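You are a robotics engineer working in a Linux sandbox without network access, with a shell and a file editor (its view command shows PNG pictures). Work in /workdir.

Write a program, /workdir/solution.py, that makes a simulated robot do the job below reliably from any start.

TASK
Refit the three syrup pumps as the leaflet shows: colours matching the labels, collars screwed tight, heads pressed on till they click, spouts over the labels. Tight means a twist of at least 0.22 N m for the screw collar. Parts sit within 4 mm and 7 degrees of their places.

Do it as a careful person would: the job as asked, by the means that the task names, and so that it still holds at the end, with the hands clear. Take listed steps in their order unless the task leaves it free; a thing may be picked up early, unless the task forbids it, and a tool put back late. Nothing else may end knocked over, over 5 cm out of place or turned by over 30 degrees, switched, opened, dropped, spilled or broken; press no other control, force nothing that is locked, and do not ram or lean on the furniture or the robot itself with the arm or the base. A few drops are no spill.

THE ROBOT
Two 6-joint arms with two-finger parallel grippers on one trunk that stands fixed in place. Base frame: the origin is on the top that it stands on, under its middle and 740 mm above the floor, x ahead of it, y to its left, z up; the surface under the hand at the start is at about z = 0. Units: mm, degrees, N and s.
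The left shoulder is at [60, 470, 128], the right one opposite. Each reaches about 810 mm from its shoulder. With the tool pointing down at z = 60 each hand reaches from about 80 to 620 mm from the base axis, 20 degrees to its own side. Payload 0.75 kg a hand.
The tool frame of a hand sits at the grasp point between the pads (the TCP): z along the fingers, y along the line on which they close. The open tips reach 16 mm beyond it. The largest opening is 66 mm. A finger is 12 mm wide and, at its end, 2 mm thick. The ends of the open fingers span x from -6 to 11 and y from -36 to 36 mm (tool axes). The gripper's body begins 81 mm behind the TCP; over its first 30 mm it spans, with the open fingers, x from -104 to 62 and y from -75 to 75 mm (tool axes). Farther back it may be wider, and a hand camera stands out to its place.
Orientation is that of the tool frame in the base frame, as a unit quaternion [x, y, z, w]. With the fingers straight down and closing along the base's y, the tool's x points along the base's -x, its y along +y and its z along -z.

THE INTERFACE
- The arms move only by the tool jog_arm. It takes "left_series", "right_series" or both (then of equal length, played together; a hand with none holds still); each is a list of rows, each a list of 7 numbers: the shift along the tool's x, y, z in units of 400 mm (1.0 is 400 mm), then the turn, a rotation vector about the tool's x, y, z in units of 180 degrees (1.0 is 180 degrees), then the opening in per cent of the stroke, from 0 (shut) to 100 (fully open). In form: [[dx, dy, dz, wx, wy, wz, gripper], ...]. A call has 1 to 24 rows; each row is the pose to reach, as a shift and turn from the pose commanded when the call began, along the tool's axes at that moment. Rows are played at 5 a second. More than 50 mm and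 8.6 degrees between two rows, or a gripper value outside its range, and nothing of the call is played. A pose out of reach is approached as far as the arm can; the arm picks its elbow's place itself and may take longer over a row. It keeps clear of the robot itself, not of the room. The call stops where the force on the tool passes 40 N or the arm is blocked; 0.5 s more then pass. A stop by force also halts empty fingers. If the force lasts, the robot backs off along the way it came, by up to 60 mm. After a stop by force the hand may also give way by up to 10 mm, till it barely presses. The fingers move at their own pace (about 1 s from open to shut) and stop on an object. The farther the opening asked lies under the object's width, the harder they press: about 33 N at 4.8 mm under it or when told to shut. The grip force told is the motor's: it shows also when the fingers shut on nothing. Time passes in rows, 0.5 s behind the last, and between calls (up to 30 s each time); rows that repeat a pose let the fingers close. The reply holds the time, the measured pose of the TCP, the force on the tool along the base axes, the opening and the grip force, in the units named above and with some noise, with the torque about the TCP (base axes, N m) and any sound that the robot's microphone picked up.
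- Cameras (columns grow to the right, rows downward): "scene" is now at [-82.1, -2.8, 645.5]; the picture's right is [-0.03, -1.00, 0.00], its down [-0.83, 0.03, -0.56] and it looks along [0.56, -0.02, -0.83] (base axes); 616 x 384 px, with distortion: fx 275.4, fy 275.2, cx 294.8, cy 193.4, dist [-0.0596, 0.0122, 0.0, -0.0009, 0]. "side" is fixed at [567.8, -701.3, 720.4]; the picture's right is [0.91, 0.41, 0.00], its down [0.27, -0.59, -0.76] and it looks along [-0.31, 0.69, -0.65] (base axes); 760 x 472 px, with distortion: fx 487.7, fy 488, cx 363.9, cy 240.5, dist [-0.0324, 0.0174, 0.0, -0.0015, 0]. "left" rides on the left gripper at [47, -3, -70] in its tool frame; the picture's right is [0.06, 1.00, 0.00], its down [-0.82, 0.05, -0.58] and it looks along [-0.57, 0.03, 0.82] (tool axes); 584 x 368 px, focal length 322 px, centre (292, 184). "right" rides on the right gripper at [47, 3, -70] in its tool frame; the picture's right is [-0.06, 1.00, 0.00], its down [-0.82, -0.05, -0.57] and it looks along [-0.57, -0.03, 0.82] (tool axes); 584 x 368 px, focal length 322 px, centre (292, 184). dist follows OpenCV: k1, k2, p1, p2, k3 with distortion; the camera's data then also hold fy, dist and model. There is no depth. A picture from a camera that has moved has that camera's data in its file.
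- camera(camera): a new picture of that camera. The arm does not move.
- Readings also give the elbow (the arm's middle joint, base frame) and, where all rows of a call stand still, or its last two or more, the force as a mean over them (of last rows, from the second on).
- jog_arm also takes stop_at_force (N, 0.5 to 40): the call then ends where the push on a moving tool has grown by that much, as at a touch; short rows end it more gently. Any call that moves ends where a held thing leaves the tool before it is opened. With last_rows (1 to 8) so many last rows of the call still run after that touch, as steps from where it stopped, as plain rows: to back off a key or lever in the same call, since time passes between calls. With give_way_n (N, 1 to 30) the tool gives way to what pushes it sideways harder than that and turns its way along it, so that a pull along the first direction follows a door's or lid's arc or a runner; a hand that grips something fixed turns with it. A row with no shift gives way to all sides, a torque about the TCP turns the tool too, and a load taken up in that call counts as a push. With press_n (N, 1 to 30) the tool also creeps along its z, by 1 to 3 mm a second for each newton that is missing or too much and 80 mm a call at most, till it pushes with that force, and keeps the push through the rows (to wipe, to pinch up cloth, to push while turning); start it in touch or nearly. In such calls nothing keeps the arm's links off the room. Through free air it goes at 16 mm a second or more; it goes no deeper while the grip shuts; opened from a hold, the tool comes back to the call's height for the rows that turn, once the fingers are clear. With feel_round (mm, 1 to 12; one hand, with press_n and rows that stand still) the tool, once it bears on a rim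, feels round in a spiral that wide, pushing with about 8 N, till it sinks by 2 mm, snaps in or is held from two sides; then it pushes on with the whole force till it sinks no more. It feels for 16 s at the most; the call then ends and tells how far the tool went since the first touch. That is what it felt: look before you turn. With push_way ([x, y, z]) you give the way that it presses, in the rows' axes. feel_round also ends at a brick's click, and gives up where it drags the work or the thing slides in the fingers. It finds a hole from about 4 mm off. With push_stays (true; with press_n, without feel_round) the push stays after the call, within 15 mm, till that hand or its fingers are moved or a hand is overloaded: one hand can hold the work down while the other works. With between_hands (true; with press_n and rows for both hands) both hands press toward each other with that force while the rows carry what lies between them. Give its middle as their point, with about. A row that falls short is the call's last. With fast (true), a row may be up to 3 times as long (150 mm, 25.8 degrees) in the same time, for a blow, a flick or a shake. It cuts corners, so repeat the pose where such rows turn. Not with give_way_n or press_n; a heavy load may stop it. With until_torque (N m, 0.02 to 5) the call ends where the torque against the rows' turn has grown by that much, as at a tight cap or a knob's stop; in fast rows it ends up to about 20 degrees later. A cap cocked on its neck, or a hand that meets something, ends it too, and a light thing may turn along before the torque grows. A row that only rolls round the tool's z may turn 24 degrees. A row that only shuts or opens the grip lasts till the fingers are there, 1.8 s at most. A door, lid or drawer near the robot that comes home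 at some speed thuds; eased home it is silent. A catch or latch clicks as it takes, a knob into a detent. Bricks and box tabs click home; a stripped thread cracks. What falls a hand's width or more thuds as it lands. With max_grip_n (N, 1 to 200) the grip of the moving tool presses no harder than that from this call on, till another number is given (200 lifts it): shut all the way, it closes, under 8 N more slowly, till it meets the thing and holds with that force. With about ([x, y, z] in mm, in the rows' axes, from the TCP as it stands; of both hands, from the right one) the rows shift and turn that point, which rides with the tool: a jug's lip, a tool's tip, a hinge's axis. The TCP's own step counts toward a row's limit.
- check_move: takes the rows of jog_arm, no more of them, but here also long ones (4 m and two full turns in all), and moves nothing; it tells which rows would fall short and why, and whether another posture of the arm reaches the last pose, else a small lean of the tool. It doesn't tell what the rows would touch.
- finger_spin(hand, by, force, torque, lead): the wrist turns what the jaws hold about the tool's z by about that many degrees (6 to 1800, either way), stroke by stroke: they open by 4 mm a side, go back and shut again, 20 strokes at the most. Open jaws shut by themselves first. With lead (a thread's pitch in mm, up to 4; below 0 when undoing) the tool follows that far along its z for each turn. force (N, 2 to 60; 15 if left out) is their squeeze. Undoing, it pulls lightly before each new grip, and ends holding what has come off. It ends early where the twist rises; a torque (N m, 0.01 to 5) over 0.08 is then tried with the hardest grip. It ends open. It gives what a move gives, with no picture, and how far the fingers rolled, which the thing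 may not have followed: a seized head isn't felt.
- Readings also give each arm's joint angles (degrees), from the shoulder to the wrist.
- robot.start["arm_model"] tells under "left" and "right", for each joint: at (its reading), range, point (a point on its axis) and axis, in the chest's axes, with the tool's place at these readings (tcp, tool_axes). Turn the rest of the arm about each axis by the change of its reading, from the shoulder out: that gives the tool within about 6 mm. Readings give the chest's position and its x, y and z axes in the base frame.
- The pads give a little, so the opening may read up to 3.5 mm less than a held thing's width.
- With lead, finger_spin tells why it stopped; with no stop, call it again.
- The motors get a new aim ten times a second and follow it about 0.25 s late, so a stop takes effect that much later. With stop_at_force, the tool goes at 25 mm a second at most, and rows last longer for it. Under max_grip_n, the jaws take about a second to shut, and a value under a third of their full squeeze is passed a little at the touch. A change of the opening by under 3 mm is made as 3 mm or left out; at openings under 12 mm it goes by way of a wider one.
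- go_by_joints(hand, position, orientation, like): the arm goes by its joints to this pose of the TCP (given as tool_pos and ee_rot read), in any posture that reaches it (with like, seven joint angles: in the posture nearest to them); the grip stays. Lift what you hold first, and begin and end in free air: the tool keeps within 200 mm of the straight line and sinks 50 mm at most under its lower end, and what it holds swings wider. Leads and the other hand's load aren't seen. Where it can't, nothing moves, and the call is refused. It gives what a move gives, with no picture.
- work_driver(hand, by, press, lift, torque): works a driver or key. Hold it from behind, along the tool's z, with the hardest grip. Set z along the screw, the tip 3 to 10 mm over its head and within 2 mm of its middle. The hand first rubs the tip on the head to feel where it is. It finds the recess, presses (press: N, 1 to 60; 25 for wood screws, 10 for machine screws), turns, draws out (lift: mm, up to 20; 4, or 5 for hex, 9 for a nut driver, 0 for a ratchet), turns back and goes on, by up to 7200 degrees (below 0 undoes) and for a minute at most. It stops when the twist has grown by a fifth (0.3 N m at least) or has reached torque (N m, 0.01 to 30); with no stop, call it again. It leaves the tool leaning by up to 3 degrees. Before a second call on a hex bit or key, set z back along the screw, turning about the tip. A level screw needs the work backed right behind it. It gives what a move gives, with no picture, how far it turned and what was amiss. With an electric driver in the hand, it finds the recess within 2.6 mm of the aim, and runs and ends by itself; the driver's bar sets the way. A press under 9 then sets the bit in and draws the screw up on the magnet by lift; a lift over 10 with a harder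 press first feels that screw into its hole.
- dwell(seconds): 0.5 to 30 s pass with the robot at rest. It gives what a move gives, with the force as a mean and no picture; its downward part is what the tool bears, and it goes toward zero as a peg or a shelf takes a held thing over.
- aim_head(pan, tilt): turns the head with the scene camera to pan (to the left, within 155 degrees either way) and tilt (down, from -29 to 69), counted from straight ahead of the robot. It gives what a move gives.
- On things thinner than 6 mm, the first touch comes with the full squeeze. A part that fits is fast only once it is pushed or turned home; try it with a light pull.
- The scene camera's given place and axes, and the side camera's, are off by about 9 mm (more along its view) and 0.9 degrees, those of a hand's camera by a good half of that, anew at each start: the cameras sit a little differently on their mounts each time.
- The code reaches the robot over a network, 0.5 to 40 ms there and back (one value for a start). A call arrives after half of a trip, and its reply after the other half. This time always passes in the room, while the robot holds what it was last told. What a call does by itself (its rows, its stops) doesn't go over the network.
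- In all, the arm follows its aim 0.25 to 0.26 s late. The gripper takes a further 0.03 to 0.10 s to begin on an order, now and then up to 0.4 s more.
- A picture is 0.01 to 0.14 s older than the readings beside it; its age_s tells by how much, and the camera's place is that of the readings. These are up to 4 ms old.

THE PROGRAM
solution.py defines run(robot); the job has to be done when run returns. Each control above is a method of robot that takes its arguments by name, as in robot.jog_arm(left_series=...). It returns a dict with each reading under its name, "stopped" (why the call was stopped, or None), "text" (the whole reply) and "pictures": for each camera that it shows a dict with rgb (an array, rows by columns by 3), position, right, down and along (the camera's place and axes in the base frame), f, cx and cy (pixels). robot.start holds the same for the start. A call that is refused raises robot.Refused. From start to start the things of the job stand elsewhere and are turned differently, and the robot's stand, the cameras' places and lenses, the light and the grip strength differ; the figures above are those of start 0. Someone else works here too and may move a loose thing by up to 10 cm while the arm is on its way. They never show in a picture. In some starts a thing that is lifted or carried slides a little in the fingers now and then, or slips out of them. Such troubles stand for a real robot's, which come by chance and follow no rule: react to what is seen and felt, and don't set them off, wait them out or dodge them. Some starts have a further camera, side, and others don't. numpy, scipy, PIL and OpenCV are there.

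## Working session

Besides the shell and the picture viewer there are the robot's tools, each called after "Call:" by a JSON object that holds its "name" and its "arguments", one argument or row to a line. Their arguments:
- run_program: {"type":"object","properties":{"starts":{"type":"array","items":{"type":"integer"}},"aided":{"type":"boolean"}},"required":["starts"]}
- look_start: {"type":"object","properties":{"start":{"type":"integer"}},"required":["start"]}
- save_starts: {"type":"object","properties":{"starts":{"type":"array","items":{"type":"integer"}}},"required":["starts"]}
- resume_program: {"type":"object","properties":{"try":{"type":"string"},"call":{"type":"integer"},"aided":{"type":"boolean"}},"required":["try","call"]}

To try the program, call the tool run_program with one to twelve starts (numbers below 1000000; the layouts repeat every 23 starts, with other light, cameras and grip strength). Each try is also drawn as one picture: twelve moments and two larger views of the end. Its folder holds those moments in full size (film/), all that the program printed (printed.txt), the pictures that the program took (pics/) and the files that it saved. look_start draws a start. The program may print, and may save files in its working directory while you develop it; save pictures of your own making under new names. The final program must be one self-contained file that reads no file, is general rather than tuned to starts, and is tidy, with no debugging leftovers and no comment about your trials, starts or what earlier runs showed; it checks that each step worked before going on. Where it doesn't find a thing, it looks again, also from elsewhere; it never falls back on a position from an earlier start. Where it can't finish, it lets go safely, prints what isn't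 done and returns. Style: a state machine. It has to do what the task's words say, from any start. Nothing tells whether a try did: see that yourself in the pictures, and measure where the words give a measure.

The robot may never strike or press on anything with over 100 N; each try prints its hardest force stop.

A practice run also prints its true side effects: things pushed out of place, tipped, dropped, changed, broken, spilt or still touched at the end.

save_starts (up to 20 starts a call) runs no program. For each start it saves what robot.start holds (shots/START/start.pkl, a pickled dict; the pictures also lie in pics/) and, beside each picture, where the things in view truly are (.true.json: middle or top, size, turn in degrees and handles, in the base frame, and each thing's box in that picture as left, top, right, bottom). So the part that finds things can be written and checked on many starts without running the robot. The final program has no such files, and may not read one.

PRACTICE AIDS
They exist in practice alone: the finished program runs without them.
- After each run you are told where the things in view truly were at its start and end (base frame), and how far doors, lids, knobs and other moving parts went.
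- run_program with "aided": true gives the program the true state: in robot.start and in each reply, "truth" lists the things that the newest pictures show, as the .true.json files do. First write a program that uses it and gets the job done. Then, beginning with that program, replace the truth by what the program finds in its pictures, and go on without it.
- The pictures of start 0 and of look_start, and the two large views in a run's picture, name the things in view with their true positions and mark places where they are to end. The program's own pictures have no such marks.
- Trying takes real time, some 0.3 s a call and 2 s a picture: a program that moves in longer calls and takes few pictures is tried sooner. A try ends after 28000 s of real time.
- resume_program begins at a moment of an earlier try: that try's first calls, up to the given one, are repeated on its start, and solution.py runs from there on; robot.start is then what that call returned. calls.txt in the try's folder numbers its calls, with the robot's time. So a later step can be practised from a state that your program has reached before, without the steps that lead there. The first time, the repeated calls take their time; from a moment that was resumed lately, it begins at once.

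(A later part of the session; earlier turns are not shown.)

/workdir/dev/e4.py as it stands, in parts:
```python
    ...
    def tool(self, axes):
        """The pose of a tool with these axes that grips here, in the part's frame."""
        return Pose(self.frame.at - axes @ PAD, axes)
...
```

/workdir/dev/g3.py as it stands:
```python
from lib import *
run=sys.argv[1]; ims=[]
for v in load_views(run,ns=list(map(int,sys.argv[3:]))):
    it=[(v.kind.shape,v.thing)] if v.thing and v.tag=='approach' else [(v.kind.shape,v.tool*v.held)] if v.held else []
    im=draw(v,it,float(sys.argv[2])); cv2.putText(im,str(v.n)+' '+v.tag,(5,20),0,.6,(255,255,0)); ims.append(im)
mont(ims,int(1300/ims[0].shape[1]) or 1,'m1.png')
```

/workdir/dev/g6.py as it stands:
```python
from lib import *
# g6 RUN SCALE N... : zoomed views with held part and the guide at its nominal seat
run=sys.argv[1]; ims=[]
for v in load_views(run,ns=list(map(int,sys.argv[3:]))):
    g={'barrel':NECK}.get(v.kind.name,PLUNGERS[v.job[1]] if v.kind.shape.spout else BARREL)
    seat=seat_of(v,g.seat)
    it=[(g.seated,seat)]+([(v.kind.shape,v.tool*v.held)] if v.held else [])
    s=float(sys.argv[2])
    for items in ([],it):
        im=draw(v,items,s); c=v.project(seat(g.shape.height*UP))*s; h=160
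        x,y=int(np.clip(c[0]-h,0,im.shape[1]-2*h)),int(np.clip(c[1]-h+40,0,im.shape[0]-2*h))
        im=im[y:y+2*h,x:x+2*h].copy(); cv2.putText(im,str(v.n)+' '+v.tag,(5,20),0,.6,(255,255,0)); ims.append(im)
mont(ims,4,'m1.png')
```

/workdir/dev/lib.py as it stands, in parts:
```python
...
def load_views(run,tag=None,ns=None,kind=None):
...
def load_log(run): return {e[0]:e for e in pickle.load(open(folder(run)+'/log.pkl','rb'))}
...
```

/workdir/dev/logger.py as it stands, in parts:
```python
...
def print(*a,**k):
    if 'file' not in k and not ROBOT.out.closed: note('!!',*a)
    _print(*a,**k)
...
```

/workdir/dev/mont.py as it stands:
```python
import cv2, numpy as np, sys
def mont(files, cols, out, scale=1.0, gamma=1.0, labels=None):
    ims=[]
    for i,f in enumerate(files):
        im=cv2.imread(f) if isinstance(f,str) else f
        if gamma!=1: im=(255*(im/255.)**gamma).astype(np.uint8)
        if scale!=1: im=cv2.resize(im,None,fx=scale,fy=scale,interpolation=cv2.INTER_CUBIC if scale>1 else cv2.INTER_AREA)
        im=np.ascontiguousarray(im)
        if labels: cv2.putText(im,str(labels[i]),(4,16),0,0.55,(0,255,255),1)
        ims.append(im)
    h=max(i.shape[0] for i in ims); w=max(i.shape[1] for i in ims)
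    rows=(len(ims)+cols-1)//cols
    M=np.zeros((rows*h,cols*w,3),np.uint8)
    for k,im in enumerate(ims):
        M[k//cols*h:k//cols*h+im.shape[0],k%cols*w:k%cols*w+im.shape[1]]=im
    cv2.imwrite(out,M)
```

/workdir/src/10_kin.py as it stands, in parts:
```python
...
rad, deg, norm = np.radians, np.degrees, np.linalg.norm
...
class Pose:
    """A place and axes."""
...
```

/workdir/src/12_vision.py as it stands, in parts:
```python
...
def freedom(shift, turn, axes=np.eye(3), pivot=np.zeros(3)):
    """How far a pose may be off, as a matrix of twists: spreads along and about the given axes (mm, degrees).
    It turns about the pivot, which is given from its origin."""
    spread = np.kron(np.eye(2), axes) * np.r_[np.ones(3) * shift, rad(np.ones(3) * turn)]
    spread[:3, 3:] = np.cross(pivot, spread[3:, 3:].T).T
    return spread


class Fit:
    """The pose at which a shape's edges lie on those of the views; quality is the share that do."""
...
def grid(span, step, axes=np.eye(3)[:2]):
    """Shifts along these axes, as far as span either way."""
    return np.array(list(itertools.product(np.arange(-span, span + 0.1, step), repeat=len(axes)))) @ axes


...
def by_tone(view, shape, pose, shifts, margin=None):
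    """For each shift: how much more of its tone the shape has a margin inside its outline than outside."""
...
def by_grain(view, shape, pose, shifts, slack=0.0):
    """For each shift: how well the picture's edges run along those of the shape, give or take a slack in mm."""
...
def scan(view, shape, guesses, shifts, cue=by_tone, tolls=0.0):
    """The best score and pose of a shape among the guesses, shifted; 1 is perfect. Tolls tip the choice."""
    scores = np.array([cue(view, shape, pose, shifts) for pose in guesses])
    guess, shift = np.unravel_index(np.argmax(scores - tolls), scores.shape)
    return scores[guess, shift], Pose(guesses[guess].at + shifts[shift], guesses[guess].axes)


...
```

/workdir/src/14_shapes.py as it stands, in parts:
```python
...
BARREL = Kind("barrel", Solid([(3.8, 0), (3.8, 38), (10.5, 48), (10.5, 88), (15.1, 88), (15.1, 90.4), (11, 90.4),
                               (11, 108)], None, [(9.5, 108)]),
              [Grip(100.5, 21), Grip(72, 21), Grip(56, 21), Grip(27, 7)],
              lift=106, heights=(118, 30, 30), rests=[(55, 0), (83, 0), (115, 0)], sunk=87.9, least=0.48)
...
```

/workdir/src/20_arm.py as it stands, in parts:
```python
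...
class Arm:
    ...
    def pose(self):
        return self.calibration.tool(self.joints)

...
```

```bash
cd /workdir/dev && cat > u7.py <<'E'
import glob,re,sys
for f in sorted(glob.glob('/workdir/runs/%s/notes.txt'%sys.argv[1])):
    job=None; row=''
    for l in open(f):
        w=l.split(None,2)
        if len(w)<3: continue
        if w[1]=='plan': job=w[2].split('[')[0]; tool=re.findall(r'\[[^\]]*\]',l)[2]+(' L' if ' left ' in l else ' R')
        if job and sys.argv[2] in job:
            if w[1]=='station': st=w[2].strip()
            if w[1]=='guide': row=f'{f[19:25]} {w[0]} {tool} st {st[:26]} g {w[2].strip()}'
            if w[1]=='in' and row: row+=' in '+re.findall(r'\[[^\]]*\]',l)[0]
            if w[1]=='pressed': row+=' '+w[2].split()[1]
            if w[1]=='==' and w[2].strip() in('release','carry','recover') and row: print(re.sub(r' +',' ',row),w[2].strip()[:3]); row=''
E
python3 u7.py '024*' head; python3 g6.py 024_start40 2 448 501; cp m1.png m2.png;  python3 g6.py 024_start34 2 509 508 507 544; python3 -c "
import cv2,numpy as np
a,b=cv2.imread('m2.png'),cv2.imread('m1.png'); w=min(a.shape[1],b.shape[1]); cv2.imwrite('m1.png',np.vstack([a[:,:w],b[:,:w]]))"
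```

```text
tart30 459 [-0.4 -0.3 -0.9] R st 55 0.81 [ 1.2 1.1 -0.6 0 g 0.32 17 0.81 [ 2.9 -0.1 -0. ] in [1.2 0. 5.5] True rel
tart30 481 [-0.1 -0.1 -1. ] R st 77 0.91 [-1.3 -0.5 0.6 0 g 0.69 34 0.71 [ 0.7 0.1 -0. ] in [0.5 1. 1.9] True rel
tart30 503 [-0. -0. -1.] R st 59 0.91 [-0.2 0.3 0.8 0 g 0.83 85 0.92 [ 0.9 -0.6 0.2] in [-0.3 0.3 0.1] True rel
tart31 494 [-0.3 -0.3 -0.9] R st 76 0.87 [ 1. 0.6 -0.2 0 g 0.75 45 0.94 [ 3. 0.8 -0. ] in [ 0.1 -0.9 2.1] True rel
tart31 514 [-0.1 -0. -1. ] R st 110 0.95 [-0.3 0. 0.2 g 0.74 69 0.93 [ 1.2 0.6 -0. ] in [-0.1 0.1 1.1] True rel
tart31 534 [-0.2 -0. -1. ] R st 108 0.92 [-0.5 -0.7 0.3 g 0.75 86 0.93 [1.4 0.7 0.1] in [ 0.6 1.1 -0.4] True rel
tart32 421 [-0.3 -0.3 -0.9] R st 67 0.84 [ 1. 0.4 -0.5 0 g 0.69 40 0.91 [2.4 0.3 0. ] in [-0.1 0.3 2.3] True rel
tart32 441 [ 0.2 -0.2 -1. ] R st 115 0.86 [-0.1 -0.2 -0.2 g 0.52 31 0.89 [-0.1 1.6 0. ] in [0.3 0.1 1.6] True rel
tart32 462 [-0. -0. -1.] R st 66 0.73 [-0.4 0.2 0.4 0 g 0.72 85 0.92 [ 0.5 -0.7 0. ] in [-0.4 1.1 -1.6] True rel
tart33 501 [-0.4 -0.3 -0.9] R st 56 0.84 [ 1.3 0.8 -1.1 0 g 0.02 1 0.50 [ 2.9 -0.5 0. ] in [-0.7 1.2 2.5] True rel
tart33 521 [-0.1 -0.1 -1. ] R st 83 0.90 [-1. -0.5 0.5 0 g 0.53 31 0.82 [1.6 0. 0. ] in [ 0.4 -0.6 1.6] True rel
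tart33 543 [-0. -0. -1.] R st 60 0.88 [-0.4 0.7 0.9 0 g 0.74 78 0.85 [ 1.1 -1. 0.1] in [ 0.7 1.9 -0.9] True rel
tart34 507 [-0.3 -0.3 -0.9] R st 76 0.89 [ 0.4 1. -0.5 0 g 0.80 44 0.81 [ 3. 0.1 -0. ] in [ 1.4 -1.5 5. ] False in [ 2.5 -0.1 4.6] False car
tart34 544 [ 0.2 0.1 -1. ] L st 134 0.92 [-0.7 -0.2 0.1 g 0.78 62 0.82 [ 0.4 -1.1 -0. ] in [ 0.3 -0.8 0.9] True rel
tart34 565 [-0.1 -0.1 -1. ] R st 90 0.90 [ 0.1 -0.1 -0.3 0 g 0.63 63 0.81 [ 2. 0.1 -0.1] in [-0.2 0.4 1.3] True rel
tart34 586 [-0. -0. -1.] R st 110 0.85 [-0.1 -0. 0.2 g 0.72 80 0.87 [1.1 0.2 0. ] in [ 0.2 1.7 -1.4] True rel
tart35 474 [-0.4 -0.3 -0.9] R st 57 0.90 [ 0.5 0.3 -0.6 0 g 0.27 18 0.90 [ 2.8 0.3 -0. ] in [0.4 0.3 2.4] True rel
tart35 493 [-0.1 -0.1 -1. ] R st 78 0.90 [-0.7 -0.2 0.6 0 g 0.76 40 0.93 [ 2.1 -0.5 0. ] in [-1.5 -0.2 1.6] True rel
tart35 514 [-0. -0. -1.] R st 61 0.90 [-0. 0.5 1. 0 g 0.79 80 0.87 [ 0.4 -0.2 0.2] in [0.5 1.7 0.2] True rel
tart37 430 [-0.3 -0.3 -0.9] R st 74 0.87 [ 0.2 0.1 -0.2 0 g 0.75 42 0.88 [3.1 0.3 0. ] in [-0.2 0.1 2.3] True rel
tart37 449 [-0.1 -0.1 -1. ] R st 96 0.97 [-0.3 -0.1 0.2 0 g 0.80 55 0.89 [ 1.6 -0. -0. ] in [-0.2 1.2 1.3] True rel
tart37 468 [-0. -0. -1.] R st 83 0.87 [-0.3 0.2 1. 0 g 0.83 73 0.79 [ 0.8 -0.9 0.1] in [ 0.1 -0.1 0.5] True rel
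tart38 450 [-0. 0. -1.] L st 107 0.93 [ 0.5 0.1 -0.5 g 0.79 84 0.91 [ 0.5 -0.7 -0. ] in [-0.5 -0.5 1.5] True rel
tart38 473 [-0.1 -0.1 -1. ] R st 84 0.92 [-0.7 0.5 0.3 0 g 0.75 43 0.96 [ 1.7 0.7 -0. ] in [-0.6 0.6 1. ] True rel
tart38 494 [-0. -0. -1.] R st 84 0.82 [ 0.1 0.2 0.5 0 g 0.59 77 0.84 [-0.5 -0.6 0. ] in [-0.3 0.6 0.7] True rel
tart40 448 [-0.3 -0.3 -0.9] R st 74 0.91 [ 1.5 0.2 -0.2 0 g 0.76 42 0.91 [ 3.1 1.6 -0. ] in [-0.6 1.2 5.3] False in [ 3.7 -0.9 -3.6] car
tart40 501 [ 0.3 1. -0.2] R st 67 0.89 [-1.5 0.1 0.8 0 g 0.85 44 0.96 [-2.7 1.9 -0. ] in [0.7 0.4 4. ] False in [-1.5 2.4 -3.4] car
tart40 556 [ 0. 0. -1.] L st 165 0.85 [-0.1 -0.1 -0.1 g 0.79 85 0.92 [-0.7 0.4 -0. ] in [ 0.5 -0.2 0.9] True rel
tart40 581 [-0.1 -0. -1. ] R st 168 0.88 [-0. -0.1 -0.7 g 0.55 32 0.76 [-0.1 0.4 0. ] in [0.6 1. 1.5] True rel
tart40 600 [-0. -0. -1.] R st 131 0.90 [-0.4 0.4 -0.3 g 0.67 73 0.79 [ 0.8 -0.6 0.1] in [ 0.5 1.2 -1.1] True rel
tart41 518 [-0.3 -0.3 -0.9] R st 71 0.91 [ 0.9 0.3 -0.4 0 g 0.12 10 0.71 [ 3.1 1.2 -0. ] in [0.3 0.9 1.9] True rel
tart41 541 [-0.2 -0. -1. ] R st 172 0.91 [-0.9 -0.3 0.3 g 0.49 31 0.74 [ 0.3 -0.4 0. ] in [0.8 0.4 1.5] True rel
tart41 562 [-0. -0. -1.] R st 76 0.80 [ 0.4 0.1 -0.3 0 g 0.51 71 0.78 [ 0.2 -0.1 -0. ] in [ 0.5 2. -1.4] True rel
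tart42 448 [-0.3 -0.3 -0.9] R st 69 0.83 [ 0.7 0.4 -0.3 0 g 0.42 27 0.93 [ 2.6 2.1 -0. ] in [ 0.3 -2. 1.8] True rel
tart42 471 [-0.2 -0. -1. ] R st 138 0.87 [-0.6 -0.9 0.3 g 0.71 64 0.70 [ 0.7 0.2 -0.1] in [-0.5 0.1 1.4] True rel
tart42 492 [-0. -0. -1.] R st 139 0.85 [ 0. -0.1 -0.2 g 0.68 69 0.75 [ 0.6 -0.7 -0. ] in [ 0.8 1.3 -1.4] True rel
```

View /workdir/dev/m1.png

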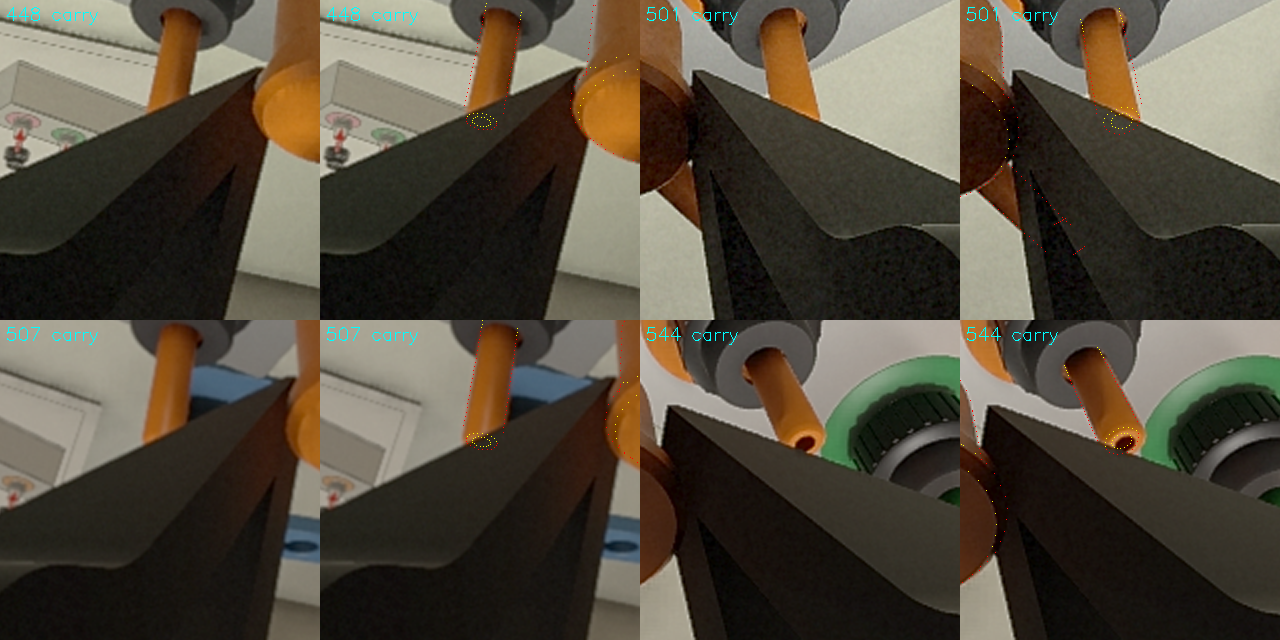

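```bash
cd /workdir/dev && python3 g3.py 024_start35 1.1 98 102; grep -h " sighted " ../runs/02[34]*/notes.txt | awk '{print $3,$4}' | sort -k2 -n | head -40 | tr '\n' '|'
```

```text
0.04 0.00|0.04 0.03|0.16 0.07|0.11 0.10|0.25 0.11|0.44 0.16|0.22 0.17|0.25 0.19|0.27 0.19|0.37 0.22|0.41 0.25|0.51 0.29|0.50 0.31|0.44 0.35|0.50 0.35|0.53 0.36|0.42 0.37|0.46 0.43|0.46 0.43|0.50 0.43|0.46 0.45|0.48 0.45|0.62 0.45|0.44 0.46|0.51 0.48|0.60 0.49|0.49 0.50|0.50 0.50|0.69 0.50|0.52 0.52|0.60 0.52|0.40 0.53|0.50 0.53|0.49 0.55|0.51 0.55|0.80 0.55|0.95 0.55|0.57 0.56|0.58 0.56|0.50 0.57|
```

View /workdir/dev/m1.png

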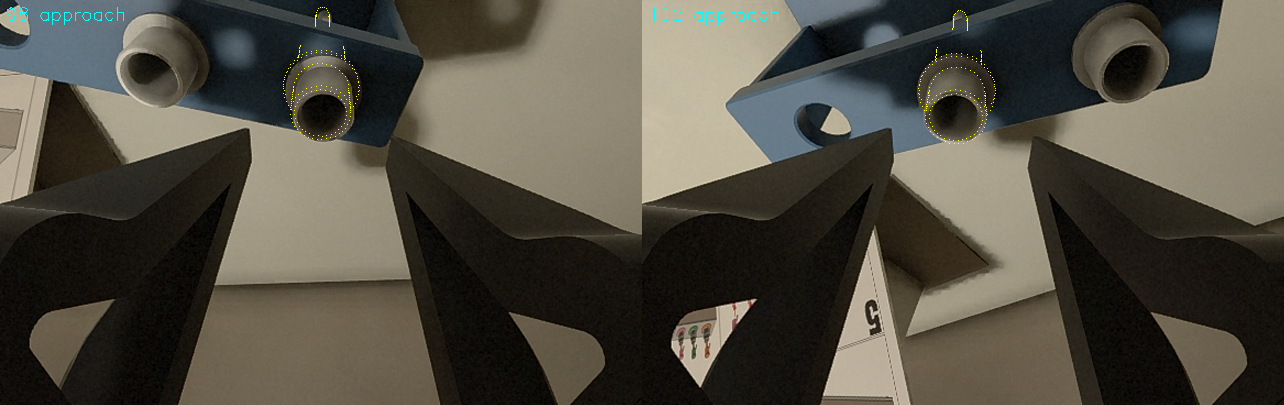

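```bash
cd /workdir/dev && cat > u8.py <<'E'
from lib import *
note=lambda *a:None
R=[]
for F in sorted(glob.glob('/workdir/runs/02[34]_*')):
    run=os.path.basename(F); V=load_views(run,'approach',kind='barrel')
    for v,w in zip(V,V[1:]):
        if w.n-v.n!=2 and not (run=='024_start35' and v.n==98): continue
        if abs(v.thing.at[2]-12)>5: continue
        row=[]
        for cue,shape in((by_tone,BARREL.stored),(lambda *a:by_grain(*a,1.0),BARREL.seated),(lambda v,s,p,sh:(by_tone(v,BARREL.stored,p,sh)+by_grain(v,s,p,sh,1.0))/2,BARREL.seated)):
            s,p=scan(v,shape,[v.thing],grid(15,1.5),cue); f=Fit([v],shape,p,freedom((2.5,2.5,1),(0,0,4.5)),(4,3,2))
            s0,_=scan(v,shape,[Pose(v.thing.at+v.tool.axes[:,1]*[30,30,0],v.thing.axes)],grid(9,1.5),cue)
            row+=[s,f.quality,norm((f.pose.at-w.thing.at)[:2]) if w.n-v.n==2 else -norm((f.pose.at-v.thing.at)[:2]),s0]
        R.append(row)
        if run=='024_start35': print(v.n,np.array(row))
R=np.array(R); print(len(R))
for q in(0,5,50,95,100): print(q,np.percentile(R,q,axis=0))
E
python3 u8.py
```

```text
70 [0.46 0.67 0.   0.01 0.83 0.75 0.17 0.23 0.64 0.77 0.14 0.05]
98 [ 0.37  0.22 -2.37  0.07  0.86  0.68 -1.08  0.32  0.58  0.68 -1.07  0.11]
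102 [0.51 0.62 0.   0.01 0.83 0.69 0.03 0.24 0.64 0.69 0.08 0.05]
125 [0.63 0.83 0.   0.05 0.87 0.88 0.47 0.19 0.75 0.88 0.45 0.09]
80
0 [ 0.37  0.22 -2.37  0.    0.72  0.43 -1.08  0.06  0.56  0.44 -1.07  0.03]
5 [0.44 0.45 0.   0.01 0.79 0.49 0.01 0.12 0.6  0.52 0.   0.05]
50 [0.57 0.68 0.   0.05 0.86 0.75 0.16 0.2  0.71 0.75 0.14 0.09]
95 [0.78 0.81 0.   0.14 0.9  0.86 0.75 0.32 0.82 0.86 0.76 0.15]
100 [0.8  0.84 0.   0.23 0.92 0.9  1.29 0.39 0.85 0.9  1.29 0.23]
```

```bash
cd /workdir/dev && cat > u9.py <<'E'
from lib import *
L=load_log('024_start40')
for n in range(509,546):
    e=L[n]; r=e[3]; T=r.get('truth') or []
    if e[1]=='camera': print(n,e[2],[(t['centre'],t['tilt']) for t in T if 'orange pump head' in t['name']])
    else: s='left' if 'left_series' in e[2] else 'right'; print(n,s,r[s+'_tool_pos'],r[s+'_finger_gap'],[l for l in r['text'].split('\n') if l.startswith('heard')])
E
python3 u9.py; python3 g3.py 024_start40 0.7 513 519 523 528 535 539
```

```text
509 {'camera': 'left'} [([305.0, 102.0, 205.0], 29)]
510 left [320.2, 107.2, 230.4] 27.0 []
511 left [183.6, 124.2, 210.8] 27.0 []
512 left [108.4, 156.1, 65.4] 27.0 []
513 {'camera': 'left'} [([120.0, 149.0, 41.0], 30)]
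514 left [110.0, 156.2, 54.0] 27.0 []
515 left [109.8, 160.4, 34.0] 27.0 []
516 left [110.5, 160.0, 34.6] 45.0 []
517 left [105.2, 167.4, 82.3] 45.0 []
518 left [98.9, 164.3, 73.5] 65.9 []
519 {'camera': 'left'} [([122.0, 155.0, 12.0], 0)]
520 left [276.6, 470.4, 353.0] 65.9 []
521 right [255.8, -56.1, 242.9] 65.9 []
522 right [101.9, 130.4, 58.5] 65.9 []
523 {'camera': 'right'} [([74.0, 122.0, 12.0], 0)]
524 right [350.3, -250.5, 303.9] 65.9 []
525 right [281.9, -469.5, 350.9] 65.9 []
526 left [256.3, 251.6, 193.4] 65.9 []
527 left [128.9, 190.2, 70.1] 65.9 []
528 {'camera': 'left'} [([74.0, 122.0, 12.0], 0)]
529 left [295.5, 331.9, 253.9] 65.9 []
530 left [284.8, 466.8, 350.1] 65.9 []
531 {'camera': 'scene'} [([74.0, 122.0, 12.0], 0)]
532 left [115.6, 174.8, 190.1] 65.9 []
533 {'camera': 'left'} [([74.0, 122.0, 12.0], 0)]
534 left [56.0, 128.1, 77.3] 65.9 []
535 {'camera': 'left'} [([74.0, 122.0, 12.0], 0)]
536 left [281.4, 472.4, 353.9] 65.9 []
537 right [228.3, -48.0, 229.5] 65.9 []
538 right [83.6, 113.9, 66.0] 65.9 []
539 {'camera': 'right'} [([74.0, 122.0, 12.0], 0)]
540 right [339.2, -299.6, 315.3] 65.9 []
541 right [281.3, -470.8, 352.6] 65.9 []
542 left [261.5, 239.5, 209.9] 65.9 []
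543 left [89.9, 153.4, 68.9] 65.9 []
544 {'camera': 'left'} [([74.0, 122.0, 12.0], 0)]
545 left [72.4, 140.3, 74.4] 45.0 []
```

View /workdir/dev/m1.png

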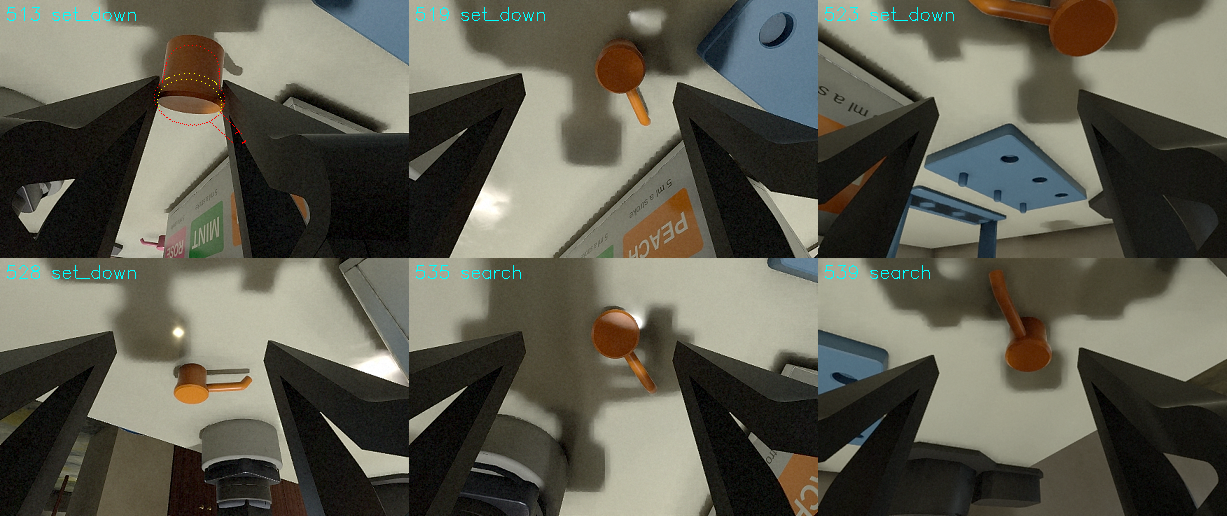

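```bash
cd /workdir; wc -l src/*.py; cat build.sh; cat src/50_machine.py
```

```text
   145 src/10_kin.py
   274 src/12_vision.py
   229 src/14_shapes.py
    79 src/16_calib.py
    76 src/18_room.py
   198 src/20_arm.py
   255 src/30_cell.py
   322 src/34_stock.py
   172 src/40_plan.py
   545 src/50_machine.py
  2295 total
#!/bin/bash
cd /workdir; cat src/*.py "$@" > solution.py; python3 -m py_compile solution.py && rm -rf __pycache__


# ---------------------------------------------------------------- the job

JOBS = [(kind[colour] if isinstance(kind, dict) else kind, colour)
        for kind in (BARREL, SPRING, PLUNGERS, COLLAR, HEADS) for colour in COLOURS]
SETBACKS = 10       # as many are put up with for one part
NUDGES = 1.6 * np.array([(0, 0), (0, 0), (-1, 0), (1, 0), (0, 1), (0, -1), (-2, 0), (2, 0)])
TIGHT = 0.36        # as read: the twist that is asked for, the wrist's friction, and a margin
THREAD_PITCH = 3.0
WRIST_RANGE = 163.0


class Refit:
    """The state machine. Each state does and checks one thing, and returns the next state."""

    def __init__(self, robot):
        self.troubles = (Setback, robot.Refused, ValueError, cv2.error)
        self.cell = Cell(robot)
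        self.stock = Stock(self.cell)
        self.jobs = list(JOBS)
        self.ready = False
        self.arm = self.cell.arms[0]
        self.thing = self.grasp = self.taking = self.spot = self.spin = self.seen = None
        self.begin_job()

    def begin_job(self):
        self.setbacks = self.refusals = self.misses = self.turns = 0
        self.aside = np.zeros(3)
        self.on_pump = self.fast = False
        self.stock.mirages = []
        for arm in self.cell.arms:
            arm.shunned = []

    def run(self, state):
        while state:
            try:
                enter(self, state)
                state = state()
            except self.troubles as setback:
                print(f"{state.__name__}: {setback}")
                self.setbacks += 1
                state = self.recover if self.setbacks < SETBACKS else self.give_up

    @property
    def kind(self):
        return self.jobs[0][0]

    @property
    def colour(self):
        return self.jobs[0][1]

    def berth(self):
        kind = self.kind
        pose = Pose(self.aside) * self.cell.seat(self.colour, kind.release)
        return Berth(pose, kind.entry - kind.release, (self.colour,))

    # States

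    def prepare(self):
        self.cell.find_station()
        for arm in self.cell.arms:
            self.arm = arm
            self.cell.calibrate(arm)
        self.cell.anchor()
        self.ready = True
        return self.choose

    def choose(self):
        """Pick a part and a grasp for the next job."""
        if not self.jobs:
            return self.finish
        if not self.stock.of(self.kind):
            return self.search
        cost, self.grasp, self.spot, self.thing = plan(self.cell, self.stock.next_of(self.kind), self.berth())
        if cost == np.inf:
            self.stock.drop(self.thing)
            raise Setback(f"no grasp for the {self.kind.name}")
        self.arm = self.grasp.arm
        note("plan", self.kind.name, self.colour, self.thing.pose.at, cost, self.arm.side, self.grasp.grip.frame.at,
             self.grasp.tool.axes[:, 2], self.spot and self.spot.pose.at)
        return self.approach

    def search(self):
        """Look until a part of the job's kind is found, whether it stands or has fallen."""
        stock, kind = self.stock, self.kind
        around = stock.fallen.get(kind, self.thing.pose.at if self.thing else self.cell.station.at)
        for view in stock.views(kind, around):
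            stock.take_in(view)
            if stock.of(kind) or view.arm and any(stock.inspect(kind, place) for place in stock.hints(view, kind)[:2]):
                return self.choose
        self.setbacks += SETBACKS // 2
        raise Setback(f"no {kind.name} is to be seen")

    def approach(self):
        """Go near the part, see where exactly it is, and bring the open fingers round it."""
        arm, thing, stock = self.arm, self.thing, self.stock
        arm.opening = self.grasp.opening
        self.cell.go(arm, backed(thing.pose * self.grasp.tool, APPROACH))
        view = arm.look()
        if thing.holder and stock.track_holder(view, thing.holder) < 0.25:
            stock.empty(thing.holder)
            raise Setback(f"the {thing.holder.name} has been moved")
        pose = thing.sighted(view)
        if not pose:
            stock.drop(thing)
            stock.mirages.append(thing.middle())
            raise Setback(f"the {self.kind.name} isn't where it was")
        turn, thing.pose = norm(thing.pose.twist_to(pose)[3:]), pose
        stock.add(thing)
        if turn > rad(25) or pick_cost(self.cell, self.grasp, thing) == np.inf:
            raise Setback(f"the {self.kind.name} needs another grasp")
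        self.close_in(self.grasp, thing, view)
        return self.pick

    def pick(self):
        """Grip the part and lift it clear."""
        arm, thing = self.arm, self.thing
        self.stock.drop(thing)
        self.take_hold(self.grasp, thing)
        tool = arm.pose()
        if thing.holder is STAND and self.setbacks < 4:
            arm.glide(raised(tool, 45), 6)
            view = arm.look()
            view.hide(view.tool(arm.load))
            if self.stock.track_holder(view, STAND, 4) < 0.5:
                arm.probe(tool, 10)
                arm.let_go()
                self.stock.add(thing)
                raise Setback("the stand has come up with the barrel")
        arm.glide(raised(tool, thing.lift), 8)
        self.need_hold()
        return self.onward()

    def present(self):
        """Hold the part out to the other hand."""
        arm = self.arm
        _, self.taking, pose = plan_meeting(self.cell, self.grasp, placings(self.cell, self.kind, self.berth()))
        if not pose:
            self.refusals += 2
            raise Setback(f"the {self.kind.name} can't be handed over in this grasp")
        note("meeting", pose.at, self.taking.tool.axes[:, 2], hands_gap(self.grasp, self.taking))
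        self.cell.go(arm, pose * self.grasp.tool)
        self.need_hold()
        self.see_held(arm.look())
        if hands_gap(self.grasp, self.taking) < 1:
            raise Setback(f"the {self.kind.name} has slid in the fingers")
        return self.take_over

    def take_over(self):
        """Grip the part with the other hand, and let go with the first."""
        giver, taker = self.arm, self.taking.arm
        thing = Thing(self.kind, giver.pose() * giver.held, astray=True)
        taker.opening = self.taking.opening
        self.cell.go(taker, backed(thing.pose * self.taking.tool, APPROACH), alone=False)
        view = self.look(taker)
        thing.pose = thing.sighted(view, view.pose.axes.T[:2]) or thing.pose
        try:
            self.close_in(self.taking, thing, view)
            self.take_hold(self.taking, thing)
            self.arm, self.grasp = taker, self.taking
        finally:
            idle = self.cell.other(self.arm)
            idle.let_go()
            idle.glide(backed(idle.pose(), APPROACH), 6)
        return self.carry

    def set_down(self):
        """Put the part down on the table, to be picked up afresh."""
        arm, spot = self.arm, self.spot
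        pose = spun(spot.pose, self.easiest_spin(spot))
        self.cell.go(arm, raised(pose * self.grasp.tool, 35))
        self.need_hold()
        self.see_held(arm.look())
        arm.land(raised(pose * self.grasp.tool, 25))
        arm.probe(raised(pose * self.grasp.tool, -2), 10)
        arm.let_go()
        arm.glide(backed(arm.pose(), APPROACH))
        if spot.astray:
            self.stock.fallen[self.kind] = pose.at
            self.stock.inspect(self.kind, pose(self.kind.shape.middle) * [1, 1, 0])
        else:
            self.stock.add(Thing(self.kind, pose))
        return self.choose

    def carry(self):
        """Bring the part beside its pump, and see from there how it is held and how the station stands."""
        arm = self.arm
        self.spin = self.easiest_spin(self.berth())
        self.cell.go(arm, self.lookout())
        self.need_hold()
        view = arm.look()
        if not self.see_held(view) and self.misses:
            self.refusals += 2
            raise Setback(f"the {self.kind.name} has been pushed askew in the fingers")
        self.need_station(view)
        self.see_mouth(view)
        return self.insert

    def insert(self):
        """Lower the part into its berth; where it catches, lift it, to look again and try a little aside."""
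        arm, lead_in, tool = self.arm, self.berth().lead_in, self.letting_go()
        tool.at += unit(tool.axes[:, :2].T * [1, 1, 0]).T @ NUDGES[self.misses % len(NUDGES)]
        self.cell.go(arm, raised(tool, lead_in + HOVER))
        arm.land(raised(tool, lead_in + HOVER / 2), arm.held.at)
        self.need_hold()
        note("mouth", (arm.pose() * arm.held).at - self.berth().pose.at - lead_in * UP, self.aside)
        if self.press_on(tool) if self.kind.shape.spout else self.lower(tool, lead_in):
            return self.release
        self.misses += 1
        arm.glide(raised(tool, lead_in + HOVER), 6)
        if self.misses % len(NUDGES):
            return self.carry
        self.refusals += 1
        raise Setback(f"the {self.kind.name} doesn't go in")

    def release(self):
        arm, self.on_pump = self.arm, True
        arm.let_go()
        arm.glide(backed(arm.pose(), APPROACH))
        return self.check

    def check(self):
        """Look at the pump: is the part on it, and how does it sit?"""
        kind, arm, views = self.kind, self.arm, []
        top = self.cell.seat(self.colour, kind.seat)(kind.shape.skin[-8:])
        self.seen = arm.outlook().showing(arm.pose().inverse()(top)).mean() > 0.7 and self.on_the_pump(arm.look())
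        for distance in (130, 160, 130):
            view = not self.seen and self.cell.look_at(top, distance, 35, views, (-10, -5) if kind is SPRING else (0, 20))
            if view:
                self.arm, self.seen = view.arm, self.on_the_pump(view)
                views.append(view)
        if not self.seen:
            self.stock.fallen.setdefault(kind, top[0])
            self.on_pump = self.fast = False
            raise Setback(f"the {kind.name} isn't on the {self.colour} pump")
        seat = self.cell.seat(self.colour, kind.seat)
        note("sits", seat.twist_to(self.seen) * [1, 1, 1, 57.3, 57.3, 57.3])
        if kind is COLLAR and not self.fast:
            return self.screw
        if kind is COLLAR and self.seen.at[2] > seat.at[2] + 5.5:
            self.fast = False
            raise Setback("the collar has got tight before it is down")
        if kind.shape.spout and (not self.fast or norm(self.seen.at - seat.at) > 3.5 or self.seen.axes[2, 2] < np.cos(rad(7))):
            return self.press_top
        if kind.shape.spout and abs(seat.twist_to(self.seen)[5]) > rad(4):
            return self.turn_spout
        self.cell.fitted[self.colour].append(kind)
        self.cell.set_station(self.cell.station)
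        self.jobs.pop(0)
        self.begin_job()
        return self.choose

    def screw(self):
        """Run the collar down, stroke by stroke, and tighten it."""
        cell, opening = self.cell, 58.0
        _, arm = best_of(cell.arms, lambda arm: summed(
            cell.unease(arm, self.on_axis(arm, height, roll), opening, (self.colour,))
            for height in (120, 200) for roll in range(-150, 151, 60)))
        if not arm:
            raise Setback("neither arm stands upright over the collar")
        self.arm, arm.opening = arm, opening
        cell.go(arm, self.on_axis(arm, 200, -WRIST_RANGE))
        self.need_station(arm.look())
        turned_by = 0.0
        while turned_by < 2000:
            arm.glide(self.on_axis(arm, 124, -WRIST_RANGE)) if turned_by == 0 else None
            arm.land(self.on_axis(arm, 120, -WRIST_RANGE), PAD * UP, 1.2)
            if not arm.close_on(COLLAR.other_grips[0].width):
                raise Setback("the fingers don't hold the collar")
            note("stroke", turned_by, arm.gap, arm.pose()(PAD * UP) - cell.seat(self.colour, 0).at, arm.force)
            start = arm.rolled()
            while arm.rolled() < WRIST_RANGE - 12 and not self.fast:
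                before, by = arm.rolled(), min(WRIST_RANGE - arm.rolled(), 170)
                arm.roll(by, by / 360 * THREAD_PITCH, until_torque=0.12)
                note("turned", arm.rolled(), arm.force, arm.twist, arm.stopped)
                self.fast = bool(arm.stopped) and self.tighten()
                if arm.rolled() < before + 3:
                    break
            turned_by += max(arm.rolled() - start, 100)
            arm.grip(opening if self.fast else 52)
            if self.fast:
                arm.glide(raised(arm.pose(), 80))
                return self.check
            arm.roll(-WRIST_RANGE - arm.rolled(), step=23)
        raise Setback("the collar doesn't get tight")

    def turn_spout(self):
        """Grip the head on its pump, and turn its spout toward the label."""
        seat = self.cell.seat(self.colour, self.kind.seat)
        off = bearing(seat.axes.T @ self.seen.axes[:, 0])
        thing = Thing(self.kind, Pose(self.seen.at, seat.axes @ rot_z(off)))
        berth = Berth(spun(thing.pose, -np.clip(off, -rad(45), rad(45))), 0, (self.colour,))
        _, grasp = plan_move(self.cell, thing, placings(self.cell, self.kind, berth))
        self.turns += 1
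        if not grasp or self.turns > SETBACKS:
            raise Setback("the spout can't be turned over the label")
        self.arm = arm = grasp.arm
        arm.opening = grasp.opening
        self.cell.go(arm, backed(thing.pose * grasp.tool, APPROACH))
        arm.land(thing.pose * grasp.tool)
        if not arm.close_on(grasp.grip.width):
            raise Setback("the fingers don't hold the head")
        arm.glide(berth.pose * thing.pose.inverse() * arm.pose(), 2)
        arm.let_go()
        arm.glide(backed(arm.pose(), APPROACH))
        return self.check

    def press_top(self):
        """Press the head on with the shut fingertips."""
        tip, top = PAD + 5 * UP, self.seen(self.kind.shape.height * UP)
        _, choice = best_of([(arm, Pose(top - axes @ tip, axes)) for arm in self.cell.arms
                             for axes in (tool_down(yaw) for yaw in TURNS)], lambda choice: summed(
            self.cell.unease(choice[0], raised(choice[1], height), 0, (self.colour,)) for height in (0, APPROACH)))
        if not choice:
            raise Setback("neither arm stands upright over the head")
        self.arm, tool = choice
        arm = self.arm
        arm.opening = 0.0
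        self.cell.go(arm, raised(tool, 25))
        arm.land(raised(tool, 6), tip)
        arm.probe(raised(tool, -5), 6)
        clicked = any(arm.press(tip, force) for force in (18, 25, 32))
        self.fast |= clicked
        arm.opening = self.kind.grip.width + SPREAD
        arm.glide(raised(tool, 30))
        if not clicked:
            raise Setback("the head doesn't click")
        return self.check

    def recover(self):
        """Get clear, and go on from what is true now."""
        arm = self.arm
        arm.grip(arm.opening)
        if arm.held and arm.holds():
            self.cell.withdraw(arm)
            if self.refusals >= 2:
                self.spot, self.refusals = self.way_out(), 0
            return self.onward()
        if arm.held:
            self.stock.fallen[self.kind] = arm.pose().at
            self.on_pump = norm((arm.pose().at - self.cell.seat(self.colour, 0).at)[:2]) < 60
        arm.let_go()
        self.cell.withdraw(arm)
        return self.check if self.on_pump else self.choose if self.ready else self.prepare

    def give_up(self):
        """Set down what is in the hand, and stop."""
        arm = self.arm
        try:
            if arm.held and arm.holds():
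                self.cell.withdraw(arm)
                self.spot = self.way_out()
                self.set_down()
        except self.troubles as setback:
            print(f"give_up: {setback}")
        return self.finish

    def finish(self):
        for arm in (self.arm, self.cell.other(self.arm)):
            try:
                arm.let_go()
                self.cell.withdraw(arm)
                self.cell.park(arm)
            except self.troubles as setback:
                print(f"finish: {setback}")
        print("Not done: " + ", ".join(f"{kind.name} ({colour} pump)" for kind, colour in self.jobs)
              if self.jobs else "All three pumps are refitted.")

    # What the states share

    def onward(self):
        """The state that goes on with a held part."""
        return self.set_down if self.spot else self.carry if self.grasp.grip is self.kind.grip else self.present

    def way_out(self):
        """A spot on which the held part can be set down."""
        _, spot = open_spot(self.cell, self.grasp, Thing(self.kind, self.arm.pose() * self.arm.held, astray=True))
        if not spot:
            raise Setback(f"there is no room to set the {self.kind.name} down")
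        return spot

    def easiest_spin(self, berth):
        """How far to spin the held part in a berth for the arm to reach there most easily."""
        _, spin = best_of([0.0] if self.kind.shape.spout or berth.astray else TURNS, lambda spin: place_cost(
            self.cell, self.grasp, berth, spun(berth.pose, spin) * self.grasp.tool))
        if spin is None:
            self.refusals += 2
            raise Setback(f"the {self.kind.name} can't be brought to its place in this grasp")
        return spin

    def look(self, arm):
        """A hand's view, past the other hand's fingers."""
        view, other = arm.look(), self.cell.other(arm)
        hide_fingers(view, other.pose(), other.gap)
        return view

    def close_in(self, grasp, thing, view):
        """Look at a part once more from nearer by, and bring the open fingers round it."""
        arm = grasp.arm
        arm.glide(backed(thing.pose * grasp.tool, 15))
        nearer = self.look(arm)
        fit = thing.fit([nearer], thing.pose)
        note("second", fit.quality, thing.pose.twist_to(fit.pose) * [1, 1, 1, 57.3, 57.3, 57.3])
        if fit.quality < 0.7 * thing.least_fit:
            raise Setback(f"the {self.kind.name} has moved")
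        thing.pose = thing.fit([view, nearer], fit.pose, (3, 2)).pose
        arm.land(backed(thing.pose * grasp.tool, 6 * thing.astray), tolerance=1.6)
        if thing.astray:
            arm.probe(thing.pose * grasp.tool, 8)

    def take_hold(self, grasp, thing):
        """Shut the fingers on a part, which centres it between them."""
        arm = grasp.arm
        if not arm.close_on(grasp.grip.width):
            raise Setback(f"the fingers haven't caught the {self.kind.name}")
        note("gripped", arm.gap, arm.force)
        self.refusals = self.misses = 0
        held = arm.pose().inverse() * thing.pose
        self.hold(grasp, Pose([0, -held(grasp.grip.frame.at)[1], 0]) * held)

    def hold(self, grasp, pose):
        grasp.arm.hold(self.kind, pose)
        grasp.tool = pose.inverse()

    def need_hold(self):
        if not self.arm.holds():
            raise Setback(f"the {self.kind.name} isn't between the fingers")

    def need_station(self, view):
        if not self.cell.track_station(view):
            self.cell.find_station()
            raise Setback("the station has been moved")

    def letting_go(self):
        """The tool pose at which the held part is in its berth."""
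        return spun(self.berth().pose, self.spin) * self.grasp.tool

    def lookout(self):
        """A tool pose beside the berth, from which the camera sees the pump's disc past the held part."""
        arm, outlook = self.arm, self.arm.outlook()
        hover = raised(self.letting_go(), self.berth().lead_in + HOVER + 5)
        disc = self.cell.seat(self.colour, STATION_TOP)(circle_edge(0 * UP, DISC_RADIUS + 4, 24)[:, 0])
        side = unit(hover.axes[:, 1] * [1, 1, 0])
        ways = np.array([np.cross(side, UP), side, UP])
        shifts = np.array(list(itertools.product((-90, -60, -30, 0, 30, 60, 90), (-60, -40, 40, 60), (0, 25, 50)))) @ ways
        _, tool = best_of([Pose(hover.at + shift, hover.axes) for shift in shifts], lambda tool: (
            10 * (1 - outlook.showing(tool.inverse()(disc)).mean()) + norm(tool.at - hover.at) / 50
            + 0.3 * self.cell.unease(arm, tool, arm.gap, least=12, loaded=True)))
        return tool or hover

    def lower(self, tool, lead_in):
        """Feel the way past the entry, and then on to the berth; tells whether the part got there."""
        arm, snug = self.arm, self.kind is not COLLAR
        for height, slack in [(lead_in - 7, 4.2)] * int(snug and lead_in > 10) + [(-2, np.clip(0.6 * lead_in, 8, 16))]:
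            arm.probe(raised(tool, height), 10)
            self.need_hold()
            off = (arm.pose() * arm.held).at - self.berth().pose.at
            note("in", height, off, arm.force, arm.stopped and "STOP")
            if off[2] > height + slack or snug and norm(off[:2]) > 4.5:
                return False
        return True

    def press_on(self, tool):
        """Set the head on its plunger and press, as long as it stays there; tells whether it clicked."""
        arm = self.arm
        arm.probe(raised(tool, -4), 10)
        for force in (15, 20):
            self.need_hold()
            off = (arm.pose() * arm.held).at - (tool * arm.held).at
            note("in", off, arm.force, arm.stopped and "STOP")
            if norm(off[:2]) > 2.7 or off[2] < -12:
                break
            self.fast = arm.press(PAD, force)
            note("pressed", force, self.fast, (arm.pose() * arm.held).at - self.berth().pose.at, arm.gap)
            if self.fast:
                arm.press(PAD, 10)
                break
        return self.fast

    def see_held(self, view):
        """Correct the held part's pose, should it have slid in the fingers, and hide it; tells whether it was made out."""
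        arm = self.arm
        score, pose = in_hand(view, self.kind, self.grasp.grip, view.tool * arm.held)
        twist = (view.tool * arm.held).twist_to(pose)
        note("held", score, twist[:3] @ view.tool.axes, deg(twist[3:] @ view.tool.axes))
        if score > 0.3:
            self.hold(self.grasp, view.tool.inverse() * pose)
        view.hide(view.tool(arm.load))
        return score > 0.3

    def see_mouth(self, view):
        """Find how far aside of its place that stands which the part has to go into or onto."""
        guide = {BARREL: NECK, HEADS[self.colour]: PLUNGERS[self.colour]}.get(self.kind, BARREL)
        seat = self.cell.seat(self.colour, guide.seat)
        score, pose = scan(view, guide.seated, [seat], grid(3, 0.5), by_grain)
        fit = Fit([view], guide.seated, pose, freedom((1, 1, 0.3), 0), (3, 2, 2))
        note("guide", score, fit.count, fit.quality, fit.pose.at - seat.at)
        if score > 0.4 and fit.count > 35:
            self.aside = (fit.pose.at - seat.at) * [1, 1, 0]

    def on_the_pump(self, view):
        """The pose of the job's part on its pump, or None if the view doesn't show it there."""
        self.cell.track_station(view)
        kind, seat = self.kind, self.cell.seat(self.colour, self.kind.seat)
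        if kind.shape.spout:
            return head_on_plunger(view, kind, seat)
        shifts = np.array(list(itertools.product((-1, 0, 1), (-1, 0, 1), np.arange(-3, 20, 0.7))))
        mouth, barrel = scan(view, BARREL_TOP, [self.cell.seat(self.colour, BARREL.seat)], shifts[shifts[:, 2] < 6], by_grain)
        slant = deg(np.arccos(unit(view.pose.at - barrel(BARREL.shape.height * UP))[2]))
        note("mouth seen", mouth, slant)
        if kind is BARREL:
            return barrel if slant > 15 and mouth > 0.5 else None
        if kind is SPRING:
            note("coils", coil_in_barrel(view, barrel))
            return seat if slant < 27 and coil_in_barrel(view, barrel) > 0.48 else None
        score, pose = scan(view, kind.seated, [seat], shifts, by_grain)
        note("on pump", score)
        return pose if score > (max(mouth, 0.25) if kind is COLLAR else 0.42) else None

    def on_axis(self, arm, height, roll):
        """The tool upright on the pump's axis, with its pads at a height and its wrist rolled by some degrees."""
        tool = Pose(self.cell.seat(self.colour, height + PAD[2]).at, tool_down(0))
        q = arm.kin.inverse(arm.calibration.base.inverse() * tool)
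        return tool if q is None else spun(tool, rad(roll) - (q - arm.calibration.offsets)[5] * arm.kin.signs[5])

    def tighten(self):
        """Creep on from a rise of the twist; tells whether it has come to be tight."""
        arm, firm = self.arm, 0
        for step in range(16):
            if arm.rolled() > WRIST_RANGE + 6:
                break
            arm.roll(0.2 if firm else 0.8 if arm.twist > 0.2 else 1.5)
            note("creep", arm.rolled(), arm.twist)
            firm = firm + 1 if arm.twist > TIGHT else 0
            if firm == 2:
                return True
            if step >= 4 and arm.twist < 0.12:
                break
        return False


def run(robot):
    refit = Refit(robot)
    refit.run(refit.prepare)
```

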